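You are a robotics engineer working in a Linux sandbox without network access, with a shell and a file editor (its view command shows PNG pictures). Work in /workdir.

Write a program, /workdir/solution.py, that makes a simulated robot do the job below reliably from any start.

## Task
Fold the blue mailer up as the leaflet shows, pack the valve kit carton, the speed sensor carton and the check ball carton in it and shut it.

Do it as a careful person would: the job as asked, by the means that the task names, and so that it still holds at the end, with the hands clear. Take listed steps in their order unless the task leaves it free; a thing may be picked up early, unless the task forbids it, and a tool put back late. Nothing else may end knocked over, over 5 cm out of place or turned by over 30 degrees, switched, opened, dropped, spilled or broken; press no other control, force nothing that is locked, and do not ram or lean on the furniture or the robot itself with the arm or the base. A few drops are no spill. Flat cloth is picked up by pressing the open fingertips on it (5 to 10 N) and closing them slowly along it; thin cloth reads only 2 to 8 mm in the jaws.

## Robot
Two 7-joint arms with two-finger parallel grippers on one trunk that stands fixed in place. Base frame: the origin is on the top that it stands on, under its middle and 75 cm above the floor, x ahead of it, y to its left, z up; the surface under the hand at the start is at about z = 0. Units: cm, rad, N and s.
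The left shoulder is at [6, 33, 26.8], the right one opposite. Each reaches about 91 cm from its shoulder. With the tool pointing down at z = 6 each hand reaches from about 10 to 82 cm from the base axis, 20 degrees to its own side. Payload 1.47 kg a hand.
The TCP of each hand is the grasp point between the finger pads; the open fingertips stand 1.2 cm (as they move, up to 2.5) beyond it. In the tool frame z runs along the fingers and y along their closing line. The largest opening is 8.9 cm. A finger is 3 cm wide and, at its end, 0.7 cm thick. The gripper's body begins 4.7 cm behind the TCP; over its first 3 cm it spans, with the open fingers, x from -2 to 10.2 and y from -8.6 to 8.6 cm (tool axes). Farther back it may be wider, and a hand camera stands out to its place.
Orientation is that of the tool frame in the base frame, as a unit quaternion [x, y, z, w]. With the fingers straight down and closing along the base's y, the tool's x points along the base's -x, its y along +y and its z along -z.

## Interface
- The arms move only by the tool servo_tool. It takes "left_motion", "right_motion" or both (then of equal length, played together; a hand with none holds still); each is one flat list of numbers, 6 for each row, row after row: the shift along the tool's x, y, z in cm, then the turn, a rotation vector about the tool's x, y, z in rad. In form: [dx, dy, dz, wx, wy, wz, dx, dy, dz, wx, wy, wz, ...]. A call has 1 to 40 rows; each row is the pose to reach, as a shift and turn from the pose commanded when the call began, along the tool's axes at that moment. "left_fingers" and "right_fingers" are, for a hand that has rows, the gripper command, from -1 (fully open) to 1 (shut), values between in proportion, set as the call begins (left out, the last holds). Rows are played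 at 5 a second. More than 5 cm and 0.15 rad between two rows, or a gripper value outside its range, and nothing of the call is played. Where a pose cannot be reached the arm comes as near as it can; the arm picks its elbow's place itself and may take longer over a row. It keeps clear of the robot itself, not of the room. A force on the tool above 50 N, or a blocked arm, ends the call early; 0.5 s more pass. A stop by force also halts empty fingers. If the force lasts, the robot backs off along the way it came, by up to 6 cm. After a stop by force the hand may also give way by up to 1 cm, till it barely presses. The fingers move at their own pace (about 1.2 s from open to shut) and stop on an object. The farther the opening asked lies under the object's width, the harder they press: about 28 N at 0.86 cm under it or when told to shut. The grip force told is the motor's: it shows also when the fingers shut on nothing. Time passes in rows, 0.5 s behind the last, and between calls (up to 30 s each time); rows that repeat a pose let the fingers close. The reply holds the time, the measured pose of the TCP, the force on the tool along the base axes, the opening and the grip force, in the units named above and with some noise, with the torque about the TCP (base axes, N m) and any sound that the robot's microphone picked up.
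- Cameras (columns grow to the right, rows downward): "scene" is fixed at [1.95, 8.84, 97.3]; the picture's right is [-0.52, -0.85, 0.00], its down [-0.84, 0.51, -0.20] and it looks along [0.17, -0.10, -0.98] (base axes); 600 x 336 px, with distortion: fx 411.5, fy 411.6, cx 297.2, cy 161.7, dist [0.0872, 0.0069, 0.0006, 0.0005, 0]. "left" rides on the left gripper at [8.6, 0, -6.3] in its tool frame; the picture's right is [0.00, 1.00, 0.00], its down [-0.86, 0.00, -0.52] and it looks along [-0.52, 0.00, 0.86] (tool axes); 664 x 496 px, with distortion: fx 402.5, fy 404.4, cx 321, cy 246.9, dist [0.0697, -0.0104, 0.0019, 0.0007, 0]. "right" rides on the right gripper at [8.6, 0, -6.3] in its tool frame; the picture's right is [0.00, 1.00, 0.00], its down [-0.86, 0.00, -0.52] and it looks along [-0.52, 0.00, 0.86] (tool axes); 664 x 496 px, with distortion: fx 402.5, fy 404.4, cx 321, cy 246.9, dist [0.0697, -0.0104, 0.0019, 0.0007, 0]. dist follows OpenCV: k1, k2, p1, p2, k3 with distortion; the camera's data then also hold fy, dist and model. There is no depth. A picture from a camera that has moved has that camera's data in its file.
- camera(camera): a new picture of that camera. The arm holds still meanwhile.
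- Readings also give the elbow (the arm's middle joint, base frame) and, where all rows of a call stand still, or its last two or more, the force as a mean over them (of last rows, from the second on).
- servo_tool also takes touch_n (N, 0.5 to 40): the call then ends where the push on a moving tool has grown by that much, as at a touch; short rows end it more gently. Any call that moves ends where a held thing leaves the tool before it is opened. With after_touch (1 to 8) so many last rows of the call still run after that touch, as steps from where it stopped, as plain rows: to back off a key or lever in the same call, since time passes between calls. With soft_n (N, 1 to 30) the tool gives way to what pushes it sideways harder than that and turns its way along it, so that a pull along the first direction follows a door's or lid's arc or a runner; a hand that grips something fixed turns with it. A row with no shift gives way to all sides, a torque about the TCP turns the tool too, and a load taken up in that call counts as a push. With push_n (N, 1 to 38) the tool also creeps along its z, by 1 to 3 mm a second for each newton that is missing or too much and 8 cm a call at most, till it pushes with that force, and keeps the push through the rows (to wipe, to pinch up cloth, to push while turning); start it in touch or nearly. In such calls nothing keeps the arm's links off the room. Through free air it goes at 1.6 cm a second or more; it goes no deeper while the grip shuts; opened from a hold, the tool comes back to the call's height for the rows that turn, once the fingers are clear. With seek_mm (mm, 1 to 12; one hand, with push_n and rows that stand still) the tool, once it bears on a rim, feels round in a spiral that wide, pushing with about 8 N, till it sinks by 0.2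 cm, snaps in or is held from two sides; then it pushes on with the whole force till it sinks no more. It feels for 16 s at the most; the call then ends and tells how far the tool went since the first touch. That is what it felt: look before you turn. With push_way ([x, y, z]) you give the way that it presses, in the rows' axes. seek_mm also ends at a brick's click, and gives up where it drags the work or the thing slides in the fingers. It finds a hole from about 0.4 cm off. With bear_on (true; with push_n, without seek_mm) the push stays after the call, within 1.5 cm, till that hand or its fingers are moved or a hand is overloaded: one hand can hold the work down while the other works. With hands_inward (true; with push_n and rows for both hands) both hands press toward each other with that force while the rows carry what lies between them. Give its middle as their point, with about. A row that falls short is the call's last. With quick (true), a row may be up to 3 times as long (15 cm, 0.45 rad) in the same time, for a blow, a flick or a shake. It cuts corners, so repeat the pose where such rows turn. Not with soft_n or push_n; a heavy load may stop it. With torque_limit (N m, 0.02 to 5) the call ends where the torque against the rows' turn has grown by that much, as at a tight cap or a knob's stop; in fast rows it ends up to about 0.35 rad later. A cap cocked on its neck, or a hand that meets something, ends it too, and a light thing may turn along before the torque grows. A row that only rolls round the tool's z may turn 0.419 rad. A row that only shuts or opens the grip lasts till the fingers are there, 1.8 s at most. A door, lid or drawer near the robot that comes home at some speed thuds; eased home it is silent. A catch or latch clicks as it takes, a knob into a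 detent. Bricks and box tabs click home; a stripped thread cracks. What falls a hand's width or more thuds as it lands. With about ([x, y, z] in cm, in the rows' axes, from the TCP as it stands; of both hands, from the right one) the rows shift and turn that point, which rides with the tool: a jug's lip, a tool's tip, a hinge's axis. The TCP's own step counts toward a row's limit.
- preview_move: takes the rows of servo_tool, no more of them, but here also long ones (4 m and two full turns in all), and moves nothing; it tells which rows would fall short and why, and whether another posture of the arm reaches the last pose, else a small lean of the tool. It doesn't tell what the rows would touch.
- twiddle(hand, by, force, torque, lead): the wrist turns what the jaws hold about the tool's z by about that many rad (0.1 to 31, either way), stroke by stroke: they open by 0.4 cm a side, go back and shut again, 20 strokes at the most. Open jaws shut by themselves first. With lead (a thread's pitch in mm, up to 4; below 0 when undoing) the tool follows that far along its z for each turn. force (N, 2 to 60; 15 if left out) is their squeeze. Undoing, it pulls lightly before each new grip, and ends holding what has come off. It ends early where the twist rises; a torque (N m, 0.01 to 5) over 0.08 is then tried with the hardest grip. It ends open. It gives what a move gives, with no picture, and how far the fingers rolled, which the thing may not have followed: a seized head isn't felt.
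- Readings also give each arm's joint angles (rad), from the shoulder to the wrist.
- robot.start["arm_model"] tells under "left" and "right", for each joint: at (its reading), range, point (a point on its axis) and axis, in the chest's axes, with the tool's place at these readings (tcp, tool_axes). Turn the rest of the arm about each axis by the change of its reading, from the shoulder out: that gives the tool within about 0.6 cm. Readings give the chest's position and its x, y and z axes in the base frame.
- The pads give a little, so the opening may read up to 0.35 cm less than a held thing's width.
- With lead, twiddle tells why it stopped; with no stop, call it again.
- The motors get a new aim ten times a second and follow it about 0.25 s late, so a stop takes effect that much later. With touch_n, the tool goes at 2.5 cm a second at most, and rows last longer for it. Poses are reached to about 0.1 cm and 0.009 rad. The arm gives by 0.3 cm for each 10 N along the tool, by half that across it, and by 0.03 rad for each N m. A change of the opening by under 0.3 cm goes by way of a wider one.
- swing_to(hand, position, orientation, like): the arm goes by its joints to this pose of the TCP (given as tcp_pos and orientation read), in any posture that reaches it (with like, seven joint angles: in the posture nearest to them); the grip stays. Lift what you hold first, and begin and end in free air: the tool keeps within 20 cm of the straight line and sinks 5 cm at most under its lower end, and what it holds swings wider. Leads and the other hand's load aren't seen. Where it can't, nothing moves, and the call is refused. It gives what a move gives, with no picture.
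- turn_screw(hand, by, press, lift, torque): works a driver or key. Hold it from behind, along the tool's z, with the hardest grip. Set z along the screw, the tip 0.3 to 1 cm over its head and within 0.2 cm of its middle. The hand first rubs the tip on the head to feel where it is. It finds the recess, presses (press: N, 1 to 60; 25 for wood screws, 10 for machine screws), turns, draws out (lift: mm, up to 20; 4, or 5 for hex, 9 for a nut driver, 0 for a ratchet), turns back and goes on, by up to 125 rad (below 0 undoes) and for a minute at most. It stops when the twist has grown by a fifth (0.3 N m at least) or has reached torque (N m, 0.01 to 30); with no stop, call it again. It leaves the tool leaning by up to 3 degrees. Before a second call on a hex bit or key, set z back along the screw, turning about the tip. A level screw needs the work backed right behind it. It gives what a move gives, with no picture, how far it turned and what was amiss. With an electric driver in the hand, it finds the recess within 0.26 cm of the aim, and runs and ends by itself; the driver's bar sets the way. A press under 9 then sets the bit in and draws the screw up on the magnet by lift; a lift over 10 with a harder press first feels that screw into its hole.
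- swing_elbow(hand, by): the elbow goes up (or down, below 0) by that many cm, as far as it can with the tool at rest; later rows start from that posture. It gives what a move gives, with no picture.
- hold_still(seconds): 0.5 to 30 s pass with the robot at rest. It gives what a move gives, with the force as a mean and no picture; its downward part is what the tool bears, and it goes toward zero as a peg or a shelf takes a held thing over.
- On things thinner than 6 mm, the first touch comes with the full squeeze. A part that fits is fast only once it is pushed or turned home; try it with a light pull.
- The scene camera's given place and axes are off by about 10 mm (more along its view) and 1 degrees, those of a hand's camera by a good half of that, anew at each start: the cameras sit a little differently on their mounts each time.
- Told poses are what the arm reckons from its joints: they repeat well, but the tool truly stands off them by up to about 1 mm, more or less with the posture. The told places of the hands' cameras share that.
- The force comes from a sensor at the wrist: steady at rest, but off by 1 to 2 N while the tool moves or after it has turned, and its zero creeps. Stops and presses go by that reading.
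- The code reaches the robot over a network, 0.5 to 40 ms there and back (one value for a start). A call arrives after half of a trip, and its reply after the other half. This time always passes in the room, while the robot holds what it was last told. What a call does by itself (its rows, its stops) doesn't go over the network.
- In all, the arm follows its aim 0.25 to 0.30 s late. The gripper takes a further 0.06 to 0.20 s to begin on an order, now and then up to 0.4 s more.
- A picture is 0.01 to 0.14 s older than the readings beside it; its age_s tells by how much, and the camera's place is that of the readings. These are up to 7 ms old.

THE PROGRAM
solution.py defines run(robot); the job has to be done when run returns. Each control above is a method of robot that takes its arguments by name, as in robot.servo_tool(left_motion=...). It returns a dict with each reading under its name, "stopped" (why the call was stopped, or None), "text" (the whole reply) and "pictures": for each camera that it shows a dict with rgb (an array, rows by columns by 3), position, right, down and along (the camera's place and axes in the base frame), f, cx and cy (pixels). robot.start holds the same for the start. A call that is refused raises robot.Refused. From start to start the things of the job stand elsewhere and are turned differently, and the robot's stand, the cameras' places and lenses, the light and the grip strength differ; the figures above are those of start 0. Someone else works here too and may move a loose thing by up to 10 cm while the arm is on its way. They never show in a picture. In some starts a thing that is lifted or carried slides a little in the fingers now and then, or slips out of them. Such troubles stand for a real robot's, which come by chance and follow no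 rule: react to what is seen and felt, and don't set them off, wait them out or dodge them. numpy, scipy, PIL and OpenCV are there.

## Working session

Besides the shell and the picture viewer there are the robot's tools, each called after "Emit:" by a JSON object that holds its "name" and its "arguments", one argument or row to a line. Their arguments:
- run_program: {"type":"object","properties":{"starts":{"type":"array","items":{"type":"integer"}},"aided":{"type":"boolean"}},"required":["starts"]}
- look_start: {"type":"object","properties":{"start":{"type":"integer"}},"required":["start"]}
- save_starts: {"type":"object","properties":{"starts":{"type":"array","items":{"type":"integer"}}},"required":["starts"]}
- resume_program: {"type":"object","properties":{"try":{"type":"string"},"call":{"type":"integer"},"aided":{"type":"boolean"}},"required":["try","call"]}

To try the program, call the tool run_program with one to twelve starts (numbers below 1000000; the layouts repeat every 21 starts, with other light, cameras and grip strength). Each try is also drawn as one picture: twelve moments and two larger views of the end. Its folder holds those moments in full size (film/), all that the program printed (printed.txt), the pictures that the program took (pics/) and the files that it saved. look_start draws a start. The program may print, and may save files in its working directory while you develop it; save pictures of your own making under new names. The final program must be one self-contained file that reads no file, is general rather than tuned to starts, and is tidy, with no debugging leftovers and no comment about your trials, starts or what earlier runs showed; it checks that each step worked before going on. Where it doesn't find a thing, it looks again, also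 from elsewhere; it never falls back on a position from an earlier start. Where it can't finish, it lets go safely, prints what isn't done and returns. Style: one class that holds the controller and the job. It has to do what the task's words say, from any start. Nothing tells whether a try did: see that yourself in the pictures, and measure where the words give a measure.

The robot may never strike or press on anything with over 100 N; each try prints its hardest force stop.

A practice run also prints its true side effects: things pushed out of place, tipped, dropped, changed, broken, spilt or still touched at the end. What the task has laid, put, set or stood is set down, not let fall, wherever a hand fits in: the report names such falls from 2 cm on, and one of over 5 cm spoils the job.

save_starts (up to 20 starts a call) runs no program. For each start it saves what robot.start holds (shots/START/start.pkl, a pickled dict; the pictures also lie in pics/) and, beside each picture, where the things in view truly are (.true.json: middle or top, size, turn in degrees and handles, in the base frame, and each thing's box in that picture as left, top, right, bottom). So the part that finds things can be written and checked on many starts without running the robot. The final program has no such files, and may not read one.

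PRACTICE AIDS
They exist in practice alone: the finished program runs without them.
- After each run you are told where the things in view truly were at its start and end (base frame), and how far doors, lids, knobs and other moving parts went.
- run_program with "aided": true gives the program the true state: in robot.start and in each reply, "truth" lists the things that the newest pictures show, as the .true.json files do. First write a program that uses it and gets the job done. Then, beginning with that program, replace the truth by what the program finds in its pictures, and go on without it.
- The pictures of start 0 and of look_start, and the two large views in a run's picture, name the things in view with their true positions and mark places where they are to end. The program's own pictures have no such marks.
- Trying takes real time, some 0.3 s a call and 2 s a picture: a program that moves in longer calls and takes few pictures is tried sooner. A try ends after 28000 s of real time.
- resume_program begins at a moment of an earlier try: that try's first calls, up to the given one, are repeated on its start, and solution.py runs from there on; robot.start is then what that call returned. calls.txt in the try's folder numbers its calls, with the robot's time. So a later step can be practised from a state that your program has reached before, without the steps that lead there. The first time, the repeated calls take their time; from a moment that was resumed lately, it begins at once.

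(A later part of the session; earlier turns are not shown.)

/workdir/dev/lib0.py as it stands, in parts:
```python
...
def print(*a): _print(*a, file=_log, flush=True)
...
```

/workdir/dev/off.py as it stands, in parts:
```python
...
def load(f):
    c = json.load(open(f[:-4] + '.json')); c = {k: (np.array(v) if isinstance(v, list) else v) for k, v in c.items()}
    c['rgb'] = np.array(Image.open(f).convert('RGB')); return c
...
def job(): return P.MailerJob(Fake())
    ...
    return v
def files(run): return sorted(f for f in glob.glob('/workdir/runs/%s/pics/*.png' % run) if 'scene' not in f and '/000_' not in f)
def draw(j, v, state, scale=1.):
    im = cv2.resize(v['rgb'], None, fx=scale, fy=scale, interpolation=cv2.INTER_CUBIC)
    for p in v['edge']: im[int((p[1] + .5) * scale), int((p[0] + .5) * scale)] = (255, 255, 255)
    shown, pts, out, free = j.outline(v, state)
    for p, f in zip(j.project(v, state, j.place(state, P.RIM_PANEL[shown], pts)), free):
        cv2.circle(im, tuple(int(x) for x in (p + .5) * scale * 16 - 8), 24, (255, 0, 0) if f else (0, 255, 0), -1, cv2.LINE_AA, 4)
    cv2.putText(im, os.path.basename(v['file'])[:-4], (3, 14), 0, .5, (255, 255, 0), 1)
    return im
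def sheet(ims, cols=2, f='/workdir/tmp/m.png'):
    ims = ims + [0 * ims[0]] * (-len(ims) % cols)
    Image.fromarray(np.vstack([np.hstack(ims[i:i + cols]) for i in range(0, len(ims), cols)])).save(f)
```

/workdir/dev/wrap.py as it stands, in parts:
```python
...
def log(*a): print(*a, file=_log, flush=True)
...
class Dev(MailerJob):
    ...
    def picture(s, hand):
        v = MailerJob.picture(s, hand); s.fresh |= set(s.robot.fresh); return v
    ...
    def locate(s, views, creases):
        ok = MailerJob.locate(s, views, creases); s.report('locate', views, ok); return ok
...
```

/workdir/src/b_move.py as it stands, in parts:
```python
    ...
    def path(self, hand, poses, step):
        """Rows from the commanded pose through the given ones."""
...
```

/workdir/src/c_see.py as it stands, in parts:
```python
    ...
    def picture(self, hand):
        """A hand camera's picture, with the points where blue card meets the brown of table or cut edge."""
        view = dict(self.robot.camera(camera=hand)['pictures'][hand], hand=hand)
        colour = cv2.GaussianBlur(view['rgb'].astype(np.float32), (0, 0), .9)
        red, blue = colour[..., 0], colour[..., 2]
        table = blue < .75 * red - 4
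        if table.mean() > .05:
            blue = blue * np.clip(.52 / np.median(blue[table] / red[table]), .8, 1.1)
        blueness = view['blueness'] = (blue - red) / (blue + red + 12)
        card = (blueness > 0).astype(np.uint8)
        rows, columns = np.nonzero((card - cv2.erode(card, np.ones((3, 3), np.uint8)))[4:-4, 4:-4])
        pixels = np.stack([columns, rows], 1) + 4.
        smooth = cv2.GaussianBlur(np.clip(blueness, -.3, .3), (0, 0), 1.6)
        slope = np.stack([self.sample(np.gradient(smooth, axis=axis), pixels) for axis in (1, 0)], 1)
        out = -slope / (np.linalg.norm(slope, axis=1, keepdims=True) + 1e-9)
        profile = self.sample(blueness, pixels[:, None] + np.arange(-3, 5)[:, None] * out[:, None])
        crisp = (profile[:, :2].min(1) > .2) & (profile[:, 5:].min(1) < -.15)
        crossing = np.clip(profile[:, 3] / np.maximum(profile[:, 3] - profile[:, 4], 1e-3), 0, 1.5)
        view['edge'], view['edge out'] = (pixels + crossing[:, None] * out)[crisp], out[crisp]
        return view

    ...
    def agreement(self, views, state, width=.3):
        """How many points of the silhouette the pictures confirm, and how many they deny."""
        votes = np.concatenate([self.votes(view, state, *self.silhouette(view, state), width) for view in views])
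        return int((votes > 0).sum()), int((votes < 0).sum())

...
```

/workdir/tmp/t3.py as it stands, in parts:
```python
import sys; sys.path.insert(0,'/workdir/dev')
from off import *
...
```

```bash
cd /workdir && cat > dev/g <<'EOF'
#!/bin/bash
# dev/g run start from to [width]: log lines of calls from..to
awk -v a=$3 -v b=$4 '{n=($1=="*")?$2:$1; if (n ~ /^[0-9]+$/) cur=n+0; if (cur>=a && cur<=b) print}' /workdir/runs/$1_start$2/log.txt | sed -E 's/<[^ ]*//; s/stopped in row ([0-9]+) \((left|right) hand\): /STOP\1 /; s/ was asked; the commanded pose now lies on the row.s line, as far along as//; s/; the commanded pose is now the measured one//; s/\. +/ /g; s/\.\]/]/; s/ +/ /g' | cut -c1-${5:-150}
EOF
chmod +x dev/g; dev/g 070 45 78 121; echo; dev/g 070 47 102 110;  echo; dev/g 070 49 102 112
```

```text
 78 swing_lid:895 l [16.75 3.85 14 ] F [-0 1 -0] g 0.27 
 79 look:517 r [ -3.05 -15.96 14.94] F [-0 0 0] g 0.0 
* 80 locate OK (148, 2) [25.2 -0.42 1.04] err [ 0.09 -0.02] front 25, back 48/46?, lid 2/2?, flap 40/41?
 81 slide:292 l [16.1 5.08 14.03] F [ 0 0 -0] g 0.27 
* 82 locate OK (135, 8) [24.61 1.05 -0.25] err [ 0.09 -0.07] front 24, back 48/46?, lid 2/2?, flap 40/41?
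 83 trace:276 r [ -0.07 -20.34 1.18] F [0 0 0] g 7.94 
 84 hold_down:281 r [ 0.09 -20.28 0.32] F [0 0 1] g 7.94 STOP8 TOUCH
 85 push:231 r [ 0.18 -20.25 0.26] F [-3 -5 22] g 8.36 
 86 swing_lid:895 l [13.86 3.91 16.13] F [0 2 1] g 0.27 
 87 grip:226 l [13.86 3.89 16.19] F [0 0 0] g 3.99 
 88 lift:234 l [13.88 3.9 23.15] F [0 0 0] g 3.99 
===== 4 fold the front wall call 88 t 165.9 14:31:44
 89 trace:276 l [-2 14.88 19.36] F [0 0 0] g 0.0 ERR 0.4/1 J[-0.07 -1.09 0.64 2.71 0.57 1.46 1.76] 
* 90 locate OK (166, 8) [24.47 1.23 0.15] err [-0.03 0.1 ] front 25, back 57/57?, lid 0?, flap 5?
 91 fold_front_wall:938 l [-11.97 -5.25 16.61] F [1 0 0] g 0.0 ERR 0.7/1 J[ 0.21 -0.59 1.06 2.4 0.58 1.13 0.93] 
 92 trace:276 l [-13.86 -5.27 2.19] F [1 0 0] g 0.0 ERR 0.7/1 J[-0.25 -0.38 1.76 2.56 0.7 0.63 0.94] 
 93 trace:276 l [-2.85 -5.27 4.69] F [1 0 0] g 0.0 ERR 0.5/1 J[-0.59 -0.34 1.77 2.46 0.56 0.7 0.76] 
 94 trace:276 l [-1.28 -5.22 1.33] F [0 0 0] g 0.0 ERR 0.6/1 J[-0.83 -0.43 2.01 2.43 0.7 0.64 0.63] 
 95 fold_front_wall:942 l [-1.87 -5.13 2.85] F [-0 -0 -0] g 0.0 ERR 0.5/1 J[-0.73 -0.39 1.91 2.45 0.64 0.67 0.68] 
 96 trace:276 l [-8.98 -5.2 12.59] F [-0 -0 0] g 0.0 ERR 0.6/1 J[ 0.08 -0.5 1.18 2.45 0.58 0.98 0.87] 
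 97 fold_front_wall:945 l [-6.98 3.86 19.49] F [-0 -0 -0] g 0.0 ERR 0.5/1 J[ 0.15 -0.9 0.82 2.55 0.64 1.36 1.38] 
 98 look:517 l [-2.08 14.87 19.42] F [-1 0 0] g 0.0 ERR 0.4/1 J[-0.08 -1.11 0.64 2.71 0.58 1.49 1.76] 
* 99 locate OK (147, 33) [24.47 1.24 -0.01] err [-0.03 0.07] front 32, back 57/57?, lid 1?, flap 5?, Lfe -40/0, Rfe -31/1
 100 fold_front_wall:938 l [-11.96 -5.29 16.66] F [-1 -1 0] g 0.0 ERR 0.7/1 J[ 0.2 -0.61 1.07 2.4 0.6 1.14 0.91] 
 101 trace:276 l [-13.78 -5.31 2.12] F [0 0 0] g 0.0 ERR 0.7/1 J[-0.24 -0.42 1.75 2.55 0.74 0.65 0.9 ] 
 102 trace:276 l [-2.81 -5.23 4.71] F [-0 -0 0] g 0.0 ERR 0.5/1 J[-0.56 -0.37 1.75 2.46 0.6 0.71 0.73] 
 103 trace:276 l [-1.29 -5.22 1.28] F [ 0 0 -0] g 0.0 ERR 0.5/1 J[-0.81 -0.45 1.99 2.43 0.73 0.65 0.6 ] 
 104 fold_front_wall:942 l [-1.88 -5.22 2.83] F [ 0 0 -0] g 0.0 ERR 0.5/1 J[-0.71 -0.41 1.9 2.44 0.67 0.67 0.66] 
 105 trace:276 l [-8.92 -5.17 12.65] F [0 0 0] g 0.0 ERR 0.7/1 J[ 0.07 -0.52 1.19 2.45 0.6 0.99 0.85] 
 106 fold_front_wall:945 l [-6.94 3.92 19.53] F [-0 -0 -0] g 0.0 ERR 0.5/1 J[ 0.14 -0.91 0.82 2.54 0.64 1.37 1.36] 
 107 look:517 l [-2.07 14.84 19.37] F [-1 -0 -1] g 0.0 ERR 0.4/1 J[-0.09 -1.12 0.65 2.71 0.59 1.49 1.75] 
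* 108 locate FAILED (105, 55) [24.47 1.24 -0.01] err [-0.03 0.07] front 89, back 57/56?, lid 1?, flap 5?, Lfe -32/0, Rfe -32/1
 109 look:522 l [-1.98 14.95 24.37] F [-1 0 -1] g 0.0 ERR 0.4/1 J[-0.11 -1.1 0.56 2.57 0.51 1.6 1.76] 
* 110 locate FAILED (110, 73) [24.47 1.24 -0.01] err [-0.03 0.07] front 89/24, back 57/56?, lid 1/1?, flap 5/5?, Lfe -32, Rfe -32/1
 111 look:522 l [-4.95 17.91 29.46] F [-0 -0 -0] g 0.0 ERR 0.5/1 J[-0.09 -1.17 0.41 2.49 0.4 1.78 1.74] 
* 112 locate OK (168, 22) [24.47 1.34 -0.06] err [-0.03 0.17] front 27/24, back 57/56?, lid 1/1?, flap 5/5, Lfe 0, Rfe -35/1
 113 fold_front_wall:938 l [-12 -5.26 16.6 ] F [ 0 0 -0] g 0.0 ERR 0.7/1 J[ 0.15 -0.67 1.1 2.4 0.65 1.18 0.87] 
 114 trace:276 l [-13.79 -5.34 2.18] F [0 0 0] g 0.0 ERR 0.8/1 J[-0.2 -0.52 1.71 2.54 0.87 0.72 0.82] 
 115 trace:276 l [-2.87 -5.23 4.77] F [-0 -0 0] g 0.0 ERR 0.6/1 J[-0.52 -0.46 1.71 2.45 0.71 0.76 0.65] 
 116 trace:276 l [-1.27 -5.23 1.3 ] F [0 0 0] g 0.0 ERR 0.5/1 J[-0.75 -0.52 1.93 2.42 0.82 0.7 0.55] 
 117 fold_front_wall:942 l [-1.83 -5.16 2.9 ] F [0 0 0] g 0.0 ERR 0.5/1 J[-0.66 -0.48 1.83 2.44 0.77 0.72 0.59] 
 118 trace:276 l [-8.96 -5.21 12.61] F [ 0 -0 -0] g 0.0 ERR 0.6/1 J[ 0.02 -0.58 1.22 2.45 0.66 1.02 0.81] 
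 119 fold_front_wall:945 l [-6.97 3.88 19.51] F [ 0 -0 -0] g 0.0 ERR 0.5/1 J[ 0.09 -0.96 0.85 2.54 0.68 1.41 1.32] 
 120 look:517 l [-2.03 14.92 19.41] F [-1 0 -0] g 0.0 ERR 0.4/1 J[-0.13 -1.16 0.67 2.71 0.62 1.52 1.71] 
* 121 locate OK (145, 34) [24.51 1.28 -0.05] err [-0.03 0.12] front 32, back 56/56?, lid 1?, flap 5?, Lfe -40/0, Rfe -31/1
!!!!! Trouble('the front wall does not stay up') 

 102 trace:276 l [-1.74 15.17 19.36] F [ 0 -0 -0] g 0.0 ERR 0.5/1 J[-0.07 -1.08 0.63 2.71 0.56 1.46 1.75] 
* 103 locate OK (165, 14) [24.57 1.28 0.15] err [0.09 0.23] front 23, back 56/56?, lid 0?, flap 5?
 104 fold_front_wall:938 l [-11.95 -4.79 16.61] F [ 0 -0 0] g 0.0 ERR 0.7/1 J[ 0.22 -0.6 1.04 2.41 0.59 1.14 0.89] 
 105 trace:276 l [-13.95 -4.84 2.24] F [ 0 -0 0] g 0.0 ERR 0.8/1 J[-0.21 -0.37 1.72 2.58 0.7 0.62 0.91] 
 106 trace:276 l [-2.93 -4.87 4.69] F [-0 -0 0] g 0.0 ERR 0.5/1 J[-0.56 -0.32 1.75 2.47 0.55 0.69 0.74] 
 107 trace:276 l [-1.38 -5 1.28] F [0 0 0] g 0.0 ERR 0.5/1 J[-0.84 -0.41 2.01 2.44 0.7 0.64 0.61] 
 108 fold_front_wall:942 l [-1.92 -4.97 2.91] F [ 0 -0 0] g 0.0 ERR 0.5/1 J[-0.73 -0.37 1.91 2.46 0.63 0.66 0.67] 
 109 trace:276 l [-8.96 -4.86 12.64] F [ 0 -0 -0] g 0.0 ERR 0.7/1 J[ 0.09 -0.5 1.16 2.46 0.58 0.98 0.84] 
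 110 fold_front_wall:945 l [-6.84 4.21 19.49] F [ 0 0 -0] g 0.0 ERR 0.6/1 J[ 0.15 -0.91 0.81 2.56 0.64 1.36 1.35] 

 102 trace:276 l [-1.92 14.89 19.33] F [-0 -0 0] g 0.0 ERR 0.4/1 J[-0.04 -1.08 0.64 2.71 0.56 1.45 1.79] 
* 103 locate OK (149, 27) [24.59 1.09 0.29] err [-0.01 0.03] front 26, back 58/57?, lid -0?, flap 5?
 104 fold_front_wall:938 l [-11.92 -5.2 16.3 ] F [-1 1 0] g 0.0 ERR 0.4/1 J[ 0.22 -0.55 1.07 2.4 0.54 1.11 0.95] 
 105 trace:276 l [-13.59 -5.11 1.79] F [-1 1 0] g 0.0 
 106 trace:276 l [-2.76 -5.09 4.51] F [-4 1 1] g 0.0 
 107 trace:276 l [-1.18 -5.12 2.2 ] F [-4 3 6] g 0.0 STOP31 TOUCH
 108 fold_front_wall:942 l [-1.71 -5.03 3.65] F [-1 -0 0] g 0.0 
 109 trace:276 l [-9 -5.03 11.98] F [ 0 -0 -1] g 0.0 
 110 fold_front_wall:945 l [-7.08 4.05 18.87] F [-0 -1 -0] g 0.0 
 111 look:517 l [-2.06 15.01 18.91] F [ 1 -1 -1] g 0.0 
* 112 locate FAILED (37, 128) [24.59 1.09 0.29] err [-0.41 -0.08] front 89/90, back 58?, lid -0?, flap 5?, Lfe -32/-34, Rfe -32/-34
```

```bash
cd /workdir && cat > tmp/t4.py <<'EOF'
import sys; sys.path.insert(0,'/workdir/dev')
from off import *
j=job(); ims=[]
for run,call in [a.split(':') for a in sys.argv[1:]]:
    fs=files(run); ts=sorted(glob.glob('/workdir/runs/%s/t[0-9]*.json'%run))
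    allp=sorted(f for f in glob.glob('/workdir/runs/%s/pics/*.png'%run) if '/000_' not in f)
    k=[int(os.path.basename(t)[1:-5]) for t in ts].index(int(call))
    j.robot.pic=load(allp[k]); v=j.picture('left' if 'left' in os.path.basename(allp[k]) else 'right'); v['file']=allp[k]
    st=json.load(open(ts[k]))['state']; j.state=dict(st)
    ok=j.locate([v],{}); print(run,call,ok,j.agreement([v],j.state), len(v['edge']))
    ims.append(draw(j,v,j.state,.8))
    b=np.clip(v['blueness']*250+128,0,255).astype(np.uint8); ims.append(cv2.resize(np.dstack([b]*3),None,fx=.8,fy=.8))
sheet(ims,2)
EOF
python3 tmp/t4.py 070_start49:112 070_start51:242; ls runs/070_start49/pics | tail -3
```

```text
070_start49 112 False (37, 128) 1556
070_start51 242 False (128, 38) 2835
143_left.png
145_left.json
145_left.png
```

View /workdir/tmp/m.png

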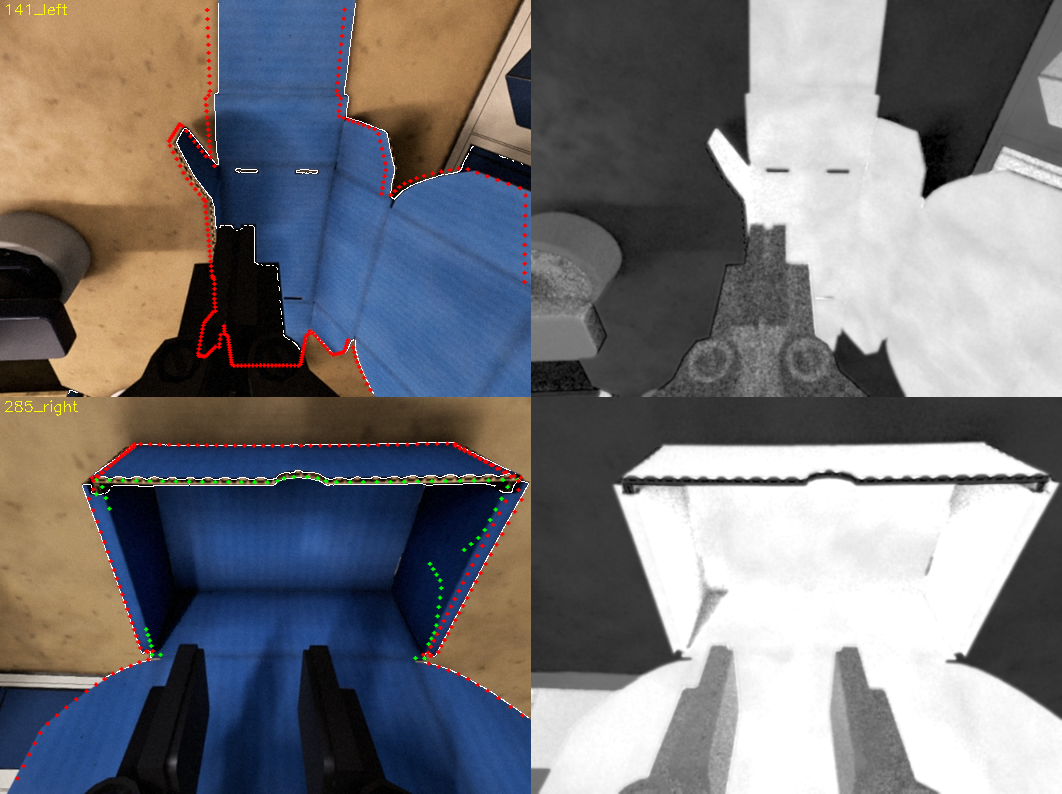

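```bash
cd /workdir && dev/g 070 48 161 197 190; echo; dev/g 070 46 10 30 190; echo;  dev/g 070 43 150 226 200 | grep -v "grip\|fold_ear:100[89]" | cut -c1-170
```

```text
* 161 locate OK (117, 6) [24.92 5.12 -0.08] err [0.03 0.02] front 91/90, back 76/75?, lid -1?, flap 5?, Lfe 78/78?, Lbe 75/76?, Rfe 79/79, Rbe 73/74
===== 8 fold the right side wall call 161 t 330.6 14:37:12
 162 trace:276 r [ 0.1 -18.99 18.1 ] F [ 0 0 -0] g 0.0 
 163 travel:256 r [ 1.28 -52.12 31.61] F [ 0 0 -0] g 0.0 J[-0.4 -0.8 -0.1 2.4 -0.1 1.6 1.1] 
 164 slide:292 l [-1.28 6.02 2.54] F [-0 -0 0] g 0.27 
 165 pivot:300 l [-5.32 6.15 2.52] F [-0 -0 1] g 0.27 
 166 grip:226 l [-5.36 6.17 2.45] F [-0 0 0] g 2.48 
 167 grip:226 l [-5.32 6.16 2.56] F [0 0 0] g 0.27 
 168 travel:256 r [ 0.04 -20.54 17.7 ] F [ 1 -0 0] g 0.0 J[ 1.2 -0.8 -0.4 2.7 -0.4 1.1 -1.9] 
 169 travel:256 r [ -0.98 -19.01 17.03] F [ 1 -1 -0] g 0.0 J[ 1.2 -0.7 -0.4 2.7 -0.4 1.1 -2 ] 
* 170 locate OK (98, 3) [29.14 4.94 0.18] err [ 0.03 -0.06] front 90/90, back 74/73?, lid -2?, flap 5?, Lfe 78/78?, Lbe 75/76?, Rfe 81/79, Rbe 73, Router 18
 171 pivot:300 l [-6.01 6.27 2.4 ] F [-1 1 2] g 0.27 
 172 grip:226 l [-6 6.26 2.38] F [-0 0 0] g 3.0 
 173 let_go:987 l [-7.55 6.24 11.37] F [0 0 0] g 3.0 
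 174 trace:276 l [-0.93 16.02 16.96] F [-0 0 0] g 3.0 
 175 travel:256 l [-0.02 16.02 16.95] F [ 0 -0 -0] g 3.0 J[ 1.4 -1.1 -0.7 2.8 -0.7 1.4 -1.7] 
 176 travel:256 l [ 0.06 15.94 16.94] F [ 0 -0 0] g 3.0 J[ 1.5 -1.2 -0.7 2.8 -0.8 1.4 -1.9] 
 177 look:517 l [-2.01 9 14 ] F [ 0 -0 0] g 3.0 
* 178 locate OK (89, 5) [29.08 5 -0.18] err [0.05 0 ] front 80/76, back 75?, lid -2/0?, flap 5/4?, Lfe 78/78?, Lbe 77/76, Rfe 81?, Rbe 73?, Router 18?
 179 trace:276 l [0.39 8.98 2.07] F [-0 -0 0] g 5.0 
 180 grip:226 l [0.41 8.96 1.89] F [ 0 -0 0] g 0.32 
* 181 locate OK (88, 0) [29.52 4.62 2.48] err [ 0.02 -0.08] front 76/76?, back 73/73?, lid -2/0?, flap 5?, Lfe 78/86?, Lbe 77/87?, Rfe 80, Rbe 73?, Router 20
 182 plough_side:1057 r [ -0.02 -26.69 3.11] F [ 1 -1 0] g 5.75 
 183 plough_side:1058 r [ 0.04 -13 11.8 ] F [ 0 -2 -0] g 5.75 
 184 fold_first_side:1109 l [0.44 9.22 1.25] F [-2 2 13] g 0.32 ERR 0.4/0 J[ 1.9 -0.48 -1.37 2.83 -1.07 0.6 -1.65] 
 185 tuck_side:1070 r [ 0.02 -7.77 7.31] F [ 1 -0 3] g 5.8 
 186 tuck_side:1071 r [-0.05 -7.15 4.6 ] F [ 1 -1 2] g 5.84 
 187 tuck_side:1072 r [-0.07 -7.17 4.6 ] F [-1 -1 1] g 4.37 
 188 grip:226 r [-0.05 -7.16 4.6 ] F [-0 -1 1] g 4.37 
 189 tuck_side:1074 r [-0.04 -8.95 1.24] F [-0 0 0] g 4.37 
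 190 tuck_side:1076 r [ 0.07 -9.1 1.22] F [ 3 -1 0] g 0.97 
 191 grip:226 r [ 0.08 -9.09 1.22] F [ 3 -1 -0] g 0.97 
 192 grip:226 r [-0.03 -8.99 1.26] F [ 1 -0 0] g 3.04 
 193 tuck_side:1079 r [ 0 -9.03 8.03] F [ 1 -1 0] g 3.04 
 194 grip:226 r [ 0.02 -9.02 8.11] F [ 1 -1 0] g 0.0 
 195 tuck_side:1081 r [-0.02 -8.88 7.23] F [ 1 -1 0] g 0.0 
 196 tuck_side:1082 r [ 0.03 -8.76 7.03] F [-0 0 2] g 0.0 STOP5 TOUCH
 197 tuck_side:1083 r [ 0.05 -8.85 9 ] F [-0 -0 -0] g 0.0 
!!!!! Trouble('the tabs of the right side wall did not click home') 

* 10 calibrate [ 0.32 0.03 -0.84 0.48 -0.3 0.48 0.32 0.29 -0.77 -0.02 0.38 0.02] OK (613, 49) [11.35 15.51 -6.87] err [ 0.03 -0.06] 
* 10 cartons valve [24.56 45.04] 73 m0.05 e0.2 z0.9 check [ 28.36 -10.82] 62 m0.04 e0.1 z0.8 speed [ 12.98 -15.05] 107 m0.02 e0.1 z0.9
===== 1 lay the blank out call 10 t 17.1 14:27:42
 11 travel:256 l [16.69 16.63 23.59] F [-0 -0 -0] g 0.0 J[-0.1 -0.9 0.2 2.6 0.1 1.4 1.5] 
 12 travel:256 r [ 20.01 -24.17 11.62] F [-0 0 -0] g 6.05 J[ 0.6 -0.4 0.2 2.7 0.1 0.8 -0.4] 
* 13 cartons check [ 28.26 -10.78] 60 m0.02 e0.0 z0.8
 14 pick:700 r [ 19.92 -24.16 3.77] F [-0 -0 -0] g 6.05 
 15 pick:701 r [ 19.93 -24.15 0.64] F [ 0 -0 -0] g 6.05 
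 16 grip:226 r [ 19.93 -24.15 0.28] F [-0 0 0] g 3.4 
 17 transport:711 r [ 28.88 -46.04 1.26] F [-0 -0 -0] g 3.4 
 18 transport:713 r [ 28.92 -45.95 0.28] F [ 0 -0 1] g 3.4 STOP6 TOUCH
 19 grip:226 r [ 28.92 -45.95 0.35] F [0 0 0] g 4.2 
 20 lift:234 r [ 28.88 -45.98 2.82] F [ 0 0 -0] g 4.2 
 21 lift:234 r [ 28.9 -45.96 11.87] F [0 0 0] g 4.2 
* 22 cartons check [ 34.58 -33.55] 30 m0.03 e0.1 z0.8
 23 travel:256 r [ 5.21 -30.14 11.83] F [-0 0 0] g 6.4 J[ 1 -0.9 0.3 3 0.2 1.2 -0.7] 
* 24 cartons speed [ 12.95 -15.31] 107 m0.02 e0.1 z0.9
 25 pick:700 r [ 5.22 -30.4 4.02] F [0 0 0] g 6.4 
 26 pick:701 r [ 5.22 -30.38 0.88] F [-0 -0 0] g 6.4 
 27 grip:226 r [ 5.24 -30.43 0.42] F [ 0 -0 0] g 3.2 
 28 grip:226 r [ 5.21 -30.37 0.88] F [ 0 -0 0] g 6.4 
 29 lift:234 r [ 5.26 -30.33 10.89] F [ 0 -0 -0] g 6.4 
 30 travel:256 r [ 5.21 -30.34 11.92] F [-0 -1 -0] g 6.4 J[ 0.4 -1.2 0.9 2.9 0.7 1.5 1.9] 

 150 trace:276 r [ 2.93 -20.36 1.31] F [ 0 -0 -0] g 0.0 
 151 hold_down:281 r [ 2.99 -20.31 0.36] F [-0 -0 1] g 0.0 STOP9 TOUCH
 152 push:231 r [ 3.02 -20.3 0.27] F [-4 -3 15] g 0.0 
 153 swing_lid:895 l [16.72 4.02 14.17] F [-1 1 -0] g 0.29 ERR 0.4/1 J[-0.28 -0.46 0.97 2.47 0.46 1 1.96] 
 154 lift:234 r [ 2.99 -20.37 5.92] F [-0 -0 -0] g 0.0 ERR 0.4/0 J[-1.86 0.64 2.52 2.97 -0.28 0.89 2.55] 
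 155 slide:292 l [25.74 0.08 13.99] F [-0 -0 -0] g 0.29 
 156 look:517 r [ -3.09 -15.92 15 ] F [-0 0 -0] g 0.0 
* 157 locate OK (144, 7) [24.92 0.15 -0.17] err [ 0.01 -0.16] back 47/45?, lid 2/3?, flap 40/41?
 158 trace:276 r [-8.44 -6.02 1.23] F [-0 0 -0] g 0.0 
 159 hold_down:281 r [-8.5 -5.94 0.32] F [-0 -0 0] g 0.0 STOP8 TOUCH
 160 push:231 r [-8.48 -5.89 0.27] F [-1 -5 15] g 0.0 
 161 swing_lid:895 l [10.47 4.01 22.61] F [-0 1 -1] g 0.29 ERR 0.4/1 J[-0.41 -0.44 1.04 2.17 0.41 1.24 2.01] 
 162 lift:234 r [-8.47 -6.03 7.7 ] F [ 0 -0 -0] g 0.0 ERR 0.6/0 J[-1.58 0.43 2.75 2.83 -0.24 0.72 2.95] 
 163 swing_lid:895 l [16.76 4.05 13.96] F [-1 -0 -0] g 0.29 
 164 look:517 r [ -3 -15.92 15 ] F [ 0 -0 0] g 0.0 
* 165 locate OK (143, 8) [24.81 0.28 -0.19] err [-0 -0.18] front 25, back 47/45?, lid 2/2?, flap 40/41?
 166 slide:292 l [16.65 4.77 13.95] F [-0 0 -0] g 0.29 
* 167 locate OK (135, 1) [24.67 1 -0.15] err [ 0.06 -0.21] front 24, back 47/45?, lid 1/2?, flap 40/41?
 168 trace:276 r [ 0.02 -20.35 1.31] F [-0 0 0] g 8.0 
 169 hold_down:281 r [ 0.04 -20.26 0.3 ] F [-0 0 1] g 8.0 STOP9 TOUCH
 170 push:231 r [ 0.13 -20.25 0.2 ] F [-3 -8 25] g 8.44 
 171 swing_lid:895 l [13.9 4.11 16.12] F [-0 1 1] g 0.29 
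 173 lift:234 l [13.99 4.09 23.18] F [-0 -0 -0] g 4.01 
===== 4 fold the front wall call 173 t 316.2 14:36:00
 174 trace:276 l [-1.91 14.81 19.35] F [-0 -0 0] g 0.0 ERR 0.4/1 J[-0.06 -1.08 0.65 2.7 0.57 1.46 1.77] 
* 175 locate OK (149, 11) [24.56 1.26 0.36] err [0.04 0.02] front 25, back 57/56?, lid 1?, flap 5?
 176 fold_front_wall:938 l [-11.86 -5.29 16.47] F [-0 -0 -0] g 0.0 ERR 0.6/0 J[ 0.21 -0.58 1.07 2.4 0.57 1.12 0.94] 
 177 trace:276 l [-13.78 -5.22 2 ] F [0 0 0] g 0.0 ERR 0.5/1 J[-0.27 -0.38 1.78 2.56 0.69 0.62 0.95] 
 178 trace:276 l [-2.77 -5.27 4.72] F [-2 -1 2] g 0.0 ERR 0.6/1 J[-0.59 -0.34 1.77 2.46 0.55 0.69 0.77] 
 179 trace:276 l [-1 -5.25 2.03] F [-4 6 25] g 0.0 ERR 1.2/1 J[-0.81 -0.42 1.98 2.43 0.67 0.65 0.66] 
 180 fold_front_wall:942 l [-1.7 -5.16 2.83] F [-1 0 2] g 0.0 ERR 0.4/1 J[-0.74 -0.39 1.92 2.44 0.63 0.66 0.69] 
 181 trace:276 l [-8.87 -5.23 12.52] F [ 0 -0 0] g 0.0 ERR 0.6/1 J[ 0.08 -0.48 1.18 2.45 0.55 0.97 0.89] 
 182 fold_front_wall:945 l [-6.89 3.79 19.48] F [-0 -0 -0] g 0.0 ERR 0.5/1 J[ 0.15 -0.88 0.82 2.54 0.62 1.36 1.39] 
 183 look:517 l [-1.95 14.78 19.4 ] F [-0 0 -0] g 0.0 ERR 0.5/1 J[-0.07 -1.1 0.64 2.71 0.57 1.47 1.77] 
* 184 locate OK (140, 7) [24.95 1.22 -0.7 ] err [-0.05 -0.05] front 90/89, back 56/56?, lid 2?, flap 5?, Lfe -34/-34, Rfe -34/-34
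===== 5 fold the back wall call 184 t 342.0 14:36:58
 185 trace:276 l [20.43 -5.07 16.67] F [ 0 0 -0] g 0.0 
 186 fold_back_wall:959 l [ 2.04 -5.21 4.56] F [1 1 1] g 0.0 ERR 0.4/1 J[-0.02 0.27 1.06 2.39 -0.37 0.66 2.89] 
 187 fold_back_wall:962 l [ 1.13 -5.41 3.12] F [2 2 7] g 0.0 STOP30 TOUCH
 188 fold_back_wall:963 l [ 1.55 -5.39 4.51] F [1 0 0] g 0.0 
 189 fold_back_wall:964 l [ 2.06 13.97 25.97] F [-0 -0 0] g 0.0 
 190 look:517 l [-0.93 16.98 18.97] F [0 0 0] g 0.0 
* 191 locate OK (154, 13) [24.95 1.24 -0.34] err [ 0.1 -0.06] front 85, back 85?, lid 1/1?, flap 5/4?, Lfe -34/-34, Lbe -13/-13, Rfe -35/-34, Rbe -13/-13?
 192 lift:234 r [ -0.24 -20.56 1.56] F [ 0 -0 0] g 7.92 STOP3 the held thing left the tool
 193 lift:234 r [ -0.18 -20.53 11.02] F [ 0 -0 -0] g 7.92 
===== 6 fold the left ears call 193 t 369.0 14:38:14
 194 trace:276 l [-1.91 19.97 15 ] F [-0 -0 0] g 0.0 
 195 look:517 r [ -3.05 -12.95 15.76] F [-0 -1 -0] g 7.92 
* 196 locate OK (176, 12) [24.87 1.17 -0.63] err [-0.03 -0.03] front 85, back 84?, lid 2/1?, flap 5/4?, Lfe -35/-34, Lbe -13?, Rfe -35/-34, Rbe -13/-13
 197 trace:276 r [-5.71 -6.27 7.48] F [-0 -0 0] g 4.52 
 198 trace:276 r [-5.39 -6.35 2.5 ] F [-0 0 -0] g 4.52 
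 200 slide:292 r [ -5.22 -12.54 2.41] F [-0 0 -0] g 0.29 
 201 look:517 l [-0.95 16.87 14 ] F [ 0 0 -0] g 0.0 
* 202 locate OK (132, 8) [25.02 -5.07 -0.18] err [ 0.05 -0.11] front 90/90, back 82/82?, lid 1/1?, flap 5?, Lfe -34/-34, Lbe -13, Rfe -35/-34?, Rbe -13/-13?
 203 fold_ear:1007 l [10.62 12.77 1.73] F [-1 0 0] g 0.0 
 206 look:517 l [-0.93 15.08 13.99] F [-0 0 0] g 0.0 
* 207 locate OK (112, 12) [24.87 -5.07 -0.11] err [-0.03 -0.1 ] front 91/90, back 77/76?, lid -2?, flap 5?, Lfe -35/-34, Lbe 76/76, Rfe -35/-34?, Rbe -13/-13?
 208 fold_ear:1007 l [-10.56 13.08 3.25] F [-0 0 -0] g 0.0 
 211 look:517 l [-0.91 14.97 13.95] F [ 0 -0 0] g 0.0 
* 212 locate OK (100, 13) [24.91 -5.21 -0.08] err [ 0 -0.25] front 91/90, back 76/76?, lid -2?, flap 5?, Lfe 79/79, Lbe 76/76, Rfe -35/-34?, Rbe -13/-13?
 214 let_go:987 r [-5.37 -6.11 11.4 ] F [ 0 0 -0] g 3.0 
===== 7 fold the right ears call 214 t 407.6 14:39:58
 215 trace:276 r [ -1.96 -19.94 14.99] F [-0 0 0] g 0.0 
 216 look:517 l [-3.02 12.95 14.99] F [-0 -0 0] g 0.0 
* 217 locate OK (104, 6) [24.9 -5.15 -0.1 ] err [ 0.02 -0.25] front 90, back 76?, lid -2/1?, flap 5/4?, Lfe 79/79, Lbe 76/76, Rfe -35/-34?, Rbe -14
 218 trace:276 l [-5.71 6.29 7.59] F [ 0 -0 0] g 4.52 
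 219 trace:276 l [-5.44 6.21 2.6 ] F [ 0 0 -0] g 4.52 
 221 slide:292 l [-5.4 16.36 2.47] F [-0 -0 -0] g 0.29 
 222 look:517 r [ -0.99 -16.94 13.96] F [ 0 0 -0] g 0.0 
* 223 locate OK (125, 14) [24.91 5.03 -0.69] err [ 0.11 -0.1 ] front 91/90, back 76/76?, lid 0/1?, flap 5?, Lfe 79/79?, Lbe 76/76?, Rfe -35/-34, Rbe -14
 224 fold_ear:1007 r [ 10.59 -12.93 1.71] F [ 0 0 -1] g 0.0 
!!!!! Trouble("STOP5 the arm was blocked (arm near the robot's body)") 
```

```bash
cd /workdir && for s in 50 51; do grep -h "fold_first_side:1109\|tuck_side:1076\|tuck_side:1082\|tuck_side:1074" runs/070_start$s/log.txt | sed -E 's/<[^ ]*//; s/stopped in row.*along as//' | cut -c1-120;  grep -B3 "plough_side:1057.*first" runs/070_start$s/log.txt | grep '^\*' | cut -c1-150; done; echo; dev/g 070 46 30 50 170; echo; for s in 43 50; do grep " r \[" runs/070_start$s/log.txt | grep "J\[" | sed -E 's/<[^ ]*//; s/F \[.*J/J/; s/ +/ /g' | cut -c1-100 | sed -n '9,26p'; echo; done
```

```text
  172 fold_first_side:1109 l [0.45 9.28 1.  ] F [-1.  2. 11.] g 0.32 ERR 0.4/0 J[ 1.87 -0.4  -1.34  2.84 -1.01  0.52 -1.
  177 tuck_side:1074 r [-0.07 -8.79  1.36] F [-1.  3.  3.] g 4.32   
  178 tuck_side:1076 r [ 0.11 -8.99  1.44] F [ 1. -1.  6.] g 0.95   
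  184 tuck_side:1082 r [-0.04 -8.8   6.87] F [-0. -0.  1.] g 0.0    heard: click, click
  205 tuck_side:1074 l [0.01 7.2  2.95] F [ 2.  0. -1.] g 4.39   stopped in row 6 (left hand): the held thing left the t
  206 tuck_side:1074 l [0.05 8.86 1.35] F [ 1. -3.  0.] g 4.36   
  207 tuck_side:1076 l [0.03 8.95 1.35] F [ 1. -1.  7.] g 0.95   
  213 tuck_side:1082 l [-0.01  8.91  6.84] F [-0. -0.  2.] g 0.0     heard: click, click
* 169 locate OK (69, 0) [29.66  4.54  2.95] err [ 0.07 -0.03] front 75/77?, back 73/73?, lid -1/0?, flap 5?, Lfe 78/84?, Lbe 77/86?, Rfe 82, Rbe 73, R
  194 fold_first_side:1109 l [0.51 9.28 1.07] F [-3.  2. 12.] g 0.33 ERR 0.4/0 J[ 1.8  -0.36 -1.28  2.85 -0.95  0.49 -1.
  199 tuck_side:1074 r [ 0.04 -8.88  1.26] F [4. 4. 5.] g 4.32   
  200 tuck_side:1076 r [ 0.17 -9.08  1.26] F [6. 1. 6.] g 0.99   
  206 tuck_side:1082 r [ 0.02 -8.93  6.8 ] F [-1.  0.  2.] g 0.0    heard: click, click
  227 tuck_side:1074 l [0.   7.28 3.26] F [ 1.  1. -0.] g 4.36   stopped in row 5 (left hand): the held thing left the t
  228 tuck_side:1074 l [0.05 8.89 1.26] F [ 1. -2.  0.] g 4.32   
  229 tuck_side:1076 l [0.07 9.   1.37] F [-1.  1.  6.] g 0.92   
  235 tuck_side:1082 l [-0.    8.83  6.83] F [ 0. -1.  1.] g 0.0     heard: click, click
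* 191 locate OK (72, 9) [29.49  4.79  3.27] err [-0.06 -0.11] front 78/78?, back 73/73?, lid -2/1?, flap 5?, Lfe 78/86?, Lbe 77/87?, Rfe 80, Rbe 73, R

 30 travel:256 r [ 5.21 -30.34 11.92] F [-0 -1 -0] g 6.4 J[ 0.4 -1.2 0.9 2.9 0.7 1.5 1.9] 
* 31 cartons speed [ 4.02 -16.84] 102 m0.02 e0.2 z0.9
 32 travel:256 r [ -3 -32.83 12.63] F [-0 0 -0] g 8.88 J[ 0.7 -0.9 0.4 3 0.6 1.5 0.5] 
* 33 cartons
 34 pick:691 r [ 0.82 -31.59 16.68] F [-0 0 -0] g 8.88 
* 35 cartons
 36 find_carton:672 r [ 0.77 -31.63 27.04] F [-0 0 0] g 8.88 
* 37 cartons
 38 find_carton:672 l [16.66 16.57 25.6 ] F [-0 -0 -0] g 0.0 
* 39 cartons speed [ 4.15 -16.93] 101 m0.03 e0.1 z0.9
 40 travel:256 r [ -2.88 -33 12.67] F [-0 -0 -0] g 8.88 J[ 0.7 -0.9 0.4 3 0.6 1.5 0.5] 
* 41 cartons
 42 pick:691 r [ 0.92 -31.72 16.65] F [-0 0 -0] g 8.88 
* 43 cartons
 44 find_carton:672 r [ 0.95 -31.74 27.01] F [-0 0 -0] g 8.88 
* 45 cartons
 46 find_carton:672 l [16.68 16.57 25.6 ] F [-0 -0 0] g 0.0 
* 47 cartons speed [ 4.16 -16.9 ] 100 m0.05 e0.1 z0.9
 48 travel:256 r [ -2.92 -33.01 12.63] F [-0 -0 -0] g 8.88 J[ 0.6 -0.9 0.4 3 0.6 1.5 0.5] 
* 49 cartons
 50 pick:691 r [ 0.97 -31.76 16.66] F [ 0 -0 -0] g 8.88 

 33 travel:256 r [ 11.21 -30.85 11.7 ] J[ 0.6 -0.7 0. 2.9 0. 1.1 0.1] 
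 44 travel:256 r [ -1.51 -30.78 12.65] J[ 0.6 -0.8 0.2 3. 0.4 1.5 0.4] 
 52 travel_both:260 r [ 24.25 -33.67 30.81] J[ 0.3 -0.6 -0. 2.3 -0. 1.4 0.3] 
 56 travel:256 r [ -1.83 -30.67 12.02] J[ 1.2 -1. 0.3 3. 0.1 1.4 -0.4] 
 67 travel_both:260 r [ 20.28 -13.26 17.16] J[ 0. -0.3 0.8 2.4 0.2 1. 2.3] 
 80 travel_both:260 r [ 15.96 -12.9 14.57] J[ 0.9 -0.5 0.1 2.7 0. 1. -1.7] 
 83 travel_both:260 r [ 20.03 -12.97 17.58] J[ 0.3 -0.5 0.5 2.5 0.3 1.1 0.6] 
 86 travel_both:260 r [ 15.99 -12.98 16.53] J[ 0.1 -0.8 0.8 2.6 0.6 1.2 2. ] 
 89 travel:256 r [15.45 -8.88 13.99] J[ 0. -0.6 1. 2.6 0.6 1.1 2.1] 
 109 travel:256 r [15.56 -9.05 14.84] J[-1.4 0.5 2.4 2.6 -0.4 1. 2.9] 
 129 travel:256 r [15.46 -9.05 14.87] J[-1.4 0.5 2.4 2.6 -0.4 1. 2.9] 
 154 lift:234 r [ 2.99 -20.37 5.92] J[-1.86 0.64 2.52 2.97 -0.28 0.89 2.55] 
 162 lift:234 r [-8.47 -6.03 7.7 ] J[-1.58 0.43 2.75 2.83 -0.24 0.72 2.95] 

 42 travel_both:260 r [ 15.94 -12.97 16.51] J[ 0.1 -0.7 0.7 2.6 0.5 1.2 2.1] 
 45 travel:256 r [15.45 -9.05 14.01] J[ 0.1 -0.6 0.9 2.6 0.5 1. 2.2] 
 70 lift:234 r [ 2.97 -20.36 5.86] J[ 0.11 -0.68 0.74 2.94 0.68 1.04 1.82] 
 78 lift:234 r [-8.43 -5.99 7.96] J[ 0.26 -0.72 1.03 2.78 0.77 0.95 2.21] 
 151 travel:256 r [ 1.41 -52.03 31.57] J[-0.3 -0.8 -0.2 2.4 -0.1 1.6 1.1] 
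 156 travel:256 r [ -0.04 -20.52 17.69] J[ 1.2 -0.8 -0.4 2.7 -0.4 1.1 -1.9] 
 157 travel:256 r [ -0.97 -19.03 17.05] J[ 1.3 -0.8 -0.5 2.7 -0.4 1.1 -2. ] 
 222 travel:256 r [ 5.01 -29.5 23.21] J[-0.1 -0.9 0.2 2.6 0.1 1.4 1.3] 
 223 travel:256 r [ 5.11 -29.92 23.53] J[-0.2 -0.9 0.2 2.6 0.2 1.4 1.5] 
 254 travel:256 r [ -6.29 -43. 11.98] J[-0.5 -0.9 -0.4 2.9 -0.2 1.3 0.7] 
 265 travel:256 r [ 11.03 -33.24 11.84] J[ 0.5 -0.5 -0.4 2.7 -0.4 0.9 -1.2] 
 271 travel:256 r [ 11.05 -33.15 11.88] J[ 0.5 -0.5 -0.4 2.7 -0.4 0.9 -1.2] 
 277 travel:256 r [ 11.07 -33.23 11.77] J[ 0.4 -0.5 -0.4 2.7 -0.4 0.9 -1.2] 
 283 travel:256 r [ 10.96 -33.14 11.75] J[ 0.4 -0.5 -0.3 2.7 -0.4 0.9 -1.2] 
 289 travel:256 r [ 11.12 -33.27 11.82] J[ 0.4 -0.5 -0.3 2.7 -0.4 0.9 -1.2] 
 295 travel:256 r [ 11.08 -33.17 11.82] J[ 0.4 -0.5 -0.3 2.7 -0.4 0.9 -1.2] 
 301 travel:256 r [ 11.12 -33.21 11.85] J[ 0.4 -0.5 -0.3 2.7 -0.4 0.9 -1.2] 
 316 travel:256 r [ 3.38 -38.53 11.85] J[ 0.1 -0.8 -0.3 2.9 -0.4 1.1 -1.1] 
```

```bash
cd /workdir && dev/g 070 51 318 370 175 | grep -v "^\* .*cartons"; python3 - <<'EOF'
import pickle
s=pickle.load(open('/workdir/shots/0/start.pkl','rb'))
for h in ('left','right'):
    m=s['arm_model'][h]
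    print(h,[j['range'] for j in (m['joints'] if 'joints' in m else m)] if 1 else '')
EOF
```

```text
 319 fold_wing:1152 l [ 4.95 9.18 11.97] F [ 1 3 -1] g 6.01 
 ~ ([24.8, -0.1, 0.3], -90.0) Lwing 86, front 90, lid 3
 321 fold_wing:1153 l [ 4.89 5.79 12.02] F [-1 2 -1] g 6.04 
 ~ ([24.8, -0.1, 0.2], -90.0) Lwing 134, front 90, lid -0, flap 4
 323 fold_wing:1154 l [ 4.74 5.63 12.03] F [ 3 2 -0] g 0.76 
 ~ ([24.6, 0.0, 0.2], -89.0) Lwing 172, front 90, lid -1, flap 4
 325 grip:226 r [-5.54 -6.04 2.44] F [-0 0 -0] g 3.0 
 326 let_go:987 r [-5.52 -6.05 11.54] F [-0 0 -0] g 3.0 
 327 trace:276 r [ -3.09 -17.08 13.94] F [ 0 0 -0] g 3.0 
 ~ ([24.4, -0.2, 0.2], -89.0) Lwing 172, lid -2, flap 4, Rwing 0, back 91
 329 grip:226 l [ 4.53 5.91 12.15] F [-0 0 -0] g 6.04 
 330 leave_wing:1165 l [-0.01 21.03 17.33] F [-0 -0 -1] g 6.04 
 331 look:517 l [-3.1 13.03 15.31] F [-0 -0 -1] g 6.04 
* 332 locate OK (142, 8) [25.14 -0.39 0.06] err [0.29 0.01] front 90, back 90?, lid 3?, flap 5/4?, Lfe 85/90, Lbe 85, Lwing 91/101, Louter 94/90, Lstrip 82/81?, Linner 98/98?,
 333 trace:276 l [-5.89 6.41 7.59] F [ 0 0 -1] g 4.52 
 334 trace:276 l [-5.66 6.36 2.62] F [-1 0 0] g 4.52 
 335 grip:226 l [-5.66 6.36 2.49] F [-1 0 0] g 0.26 
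 336 look:517 r [ 0.95 -19.05 19.05] F [ 0 -0 -0] g 3.0 
* 337 locate OK (91, 11) [24.84 -0.3 -0.16] err [0.01 0.04] front 88/90?, back 91/91?, lid 6/-1?, flap 5?, Lfe 85?, Lbe 85/90?, Lwing 91/101?, Louter 90/90?, Lstrip 81/81?, Li
 338 fold_wing:1151 r [ 8.94 -12.45 12.08] F [ 1 -6 3] g 6.04 
 ~ ([25.2, 0.1, 0.2], -88.0) Rwing 8, front 90, Lwing 101, back 91, lid 1
 340 fold_wing:1152 r [ 4.63 -9.17 12.03] F [ 2 -1 2] g 6.11 
 ~ ([24.9, -0.2, 0.2], -90.0) Rwing 76, front 90, Lwing 101, lid 1
 342 fold_wing:1153 r [ 4.69 -5.81 12.06] F [ 1 -0 2] g 6.01 
 ~ ([25.0, -0.2, 0.2], -90.0) Rwing 133, front 90, lid 0, flap 4, Lwing 101
 344 fold_wing:1154 r [ 4.54 -5.71 12.13] F [ 5 -2 2] g 0.76 
 ~ ([24.6, -0.4, 0.2], -91.0) Rwing 172, front 90, lid 0, flap 4, Lwing 100
 346 grip:226 l [-5.33 6.31 2.46] F [-1 0 0] g 3.0 
 347 let_go:987 l [-5.32 6.28 11.45] F [-0 0 0] g 3.0 
 348 trace:276 l [10.31 0.01 20.81] F [-1 -0 0] g 4.59 
 ~ ([24.4, -0.1, 0.2], -93.0) Rwing 172, flap 4, lid -1, back 91, Lwing 100, front 90
 350 trace:276 l [ 2.86 0.05 16.24] F [0 1 4] g 4.72 
 ~ ([24.4, -0.1, 0.2], -93.0) flap 96, Rwing 172, lid -0, Lwing 100, back 91, front 90
 352 grip:226 r [ 4.34 -5.89 12.2 ] F [-0 1 1] g 6.04 
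 353 leave_wing:1165 r [ -0.07 -20.96 17.37] F [ 0 0 -0] g 6.01 
 354 look:517 r [ -0.13 -22.02 19.41] F [ 0 0 -0] g 6.04 
* 355 locate OK (117, 4) [24.46 -0.07 -3.18] err [0.1 0.07] front 91/90, back 90/91?, lid 9/5?, flap 100/97?, Lfe 85?, Lbe 85?, Lwing 91/100?, Louter 90/90?, Lstrip 81/81?, Li
 356 trace:276 r [ 2.88 -28.01 20.45] F [-0 0 -0] g 6.04 
 ~ ([24.4, -0.1, 0.2], -93.0) flap 97, lid 5, Rwing 103, Lwing 100, back 91, front 90
===== 14 shut the lid call 357 t 724.2 14:51:33
 358 shut_lid:1201 l [-1.03 0.04 12.4 ] F [-0 -1 3] g 4.72 
 ~ ([24.4, -0.1, 0.2], -93.0) flap 102, lid 33, Lwing 100, Rwing 103, front 90, back 91
 360 shut_lid:1202 l [-2.09 -0.02 8.51] F [-1 1 12] g 5.97 ERR 0.4/0 J[-0.07 -0.92 1.42 2.64 0.93 0.8 2.12] 
 ~ ([24.8, -0.2, 0.2], -93.0) flap 102, lid 58, front 90, Lwing 100, Rwing 103, back 91
 362 shut_lid:1203 l [-2.73 0.11 7.97] F [0 1 2] g 5.68 STOP4 the held thing left the tool
 363 shut_lid:1203 l [-2.48 -0.19 7.7 ] F [3 2 7] g 5.81 ERR 0.5/1 J[-0.43 -0.58 1.45 2.46 0.83 1.03 1.96] 
 ~ ([25.1, -0.3, 0.2], -93.0) lid 79, flap 59, front 90, Rwing 104, Lwing 100, back 91
 ~ ([25.1, -0.3, 0.2], -93.0) lid 79, flap 59, front 90, Rwing 104, Lwing 100, back 91
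 366 shut_lid:1204 l [-2.47 -0.24 7.39] F [-1 2 7] g 5.78 STOP6 TOUCH 
 ~ ([24.8, -0.3, 0.2], -94.0) lid 79, flap 67, front 90, Rwing 105, Lwing 100, back 91
 368 shut_lid:1205 l [-2.46 -0.2 15.27] F [0 0 0] g 5.71 
 ~ ([25.0, -0.3, 0.2], -94.0) flap 60, lid 45, Rwing 103, Lwing 100, front 90, back 91
 370 look:517 l [-3.11 8.89 18.22] F [ 0 0 -0] g 5.68 Traceback (most recent call last):
  File "<stdin>", line 5, in <module>
TypeError: string indices must be integers, not 'str'
```

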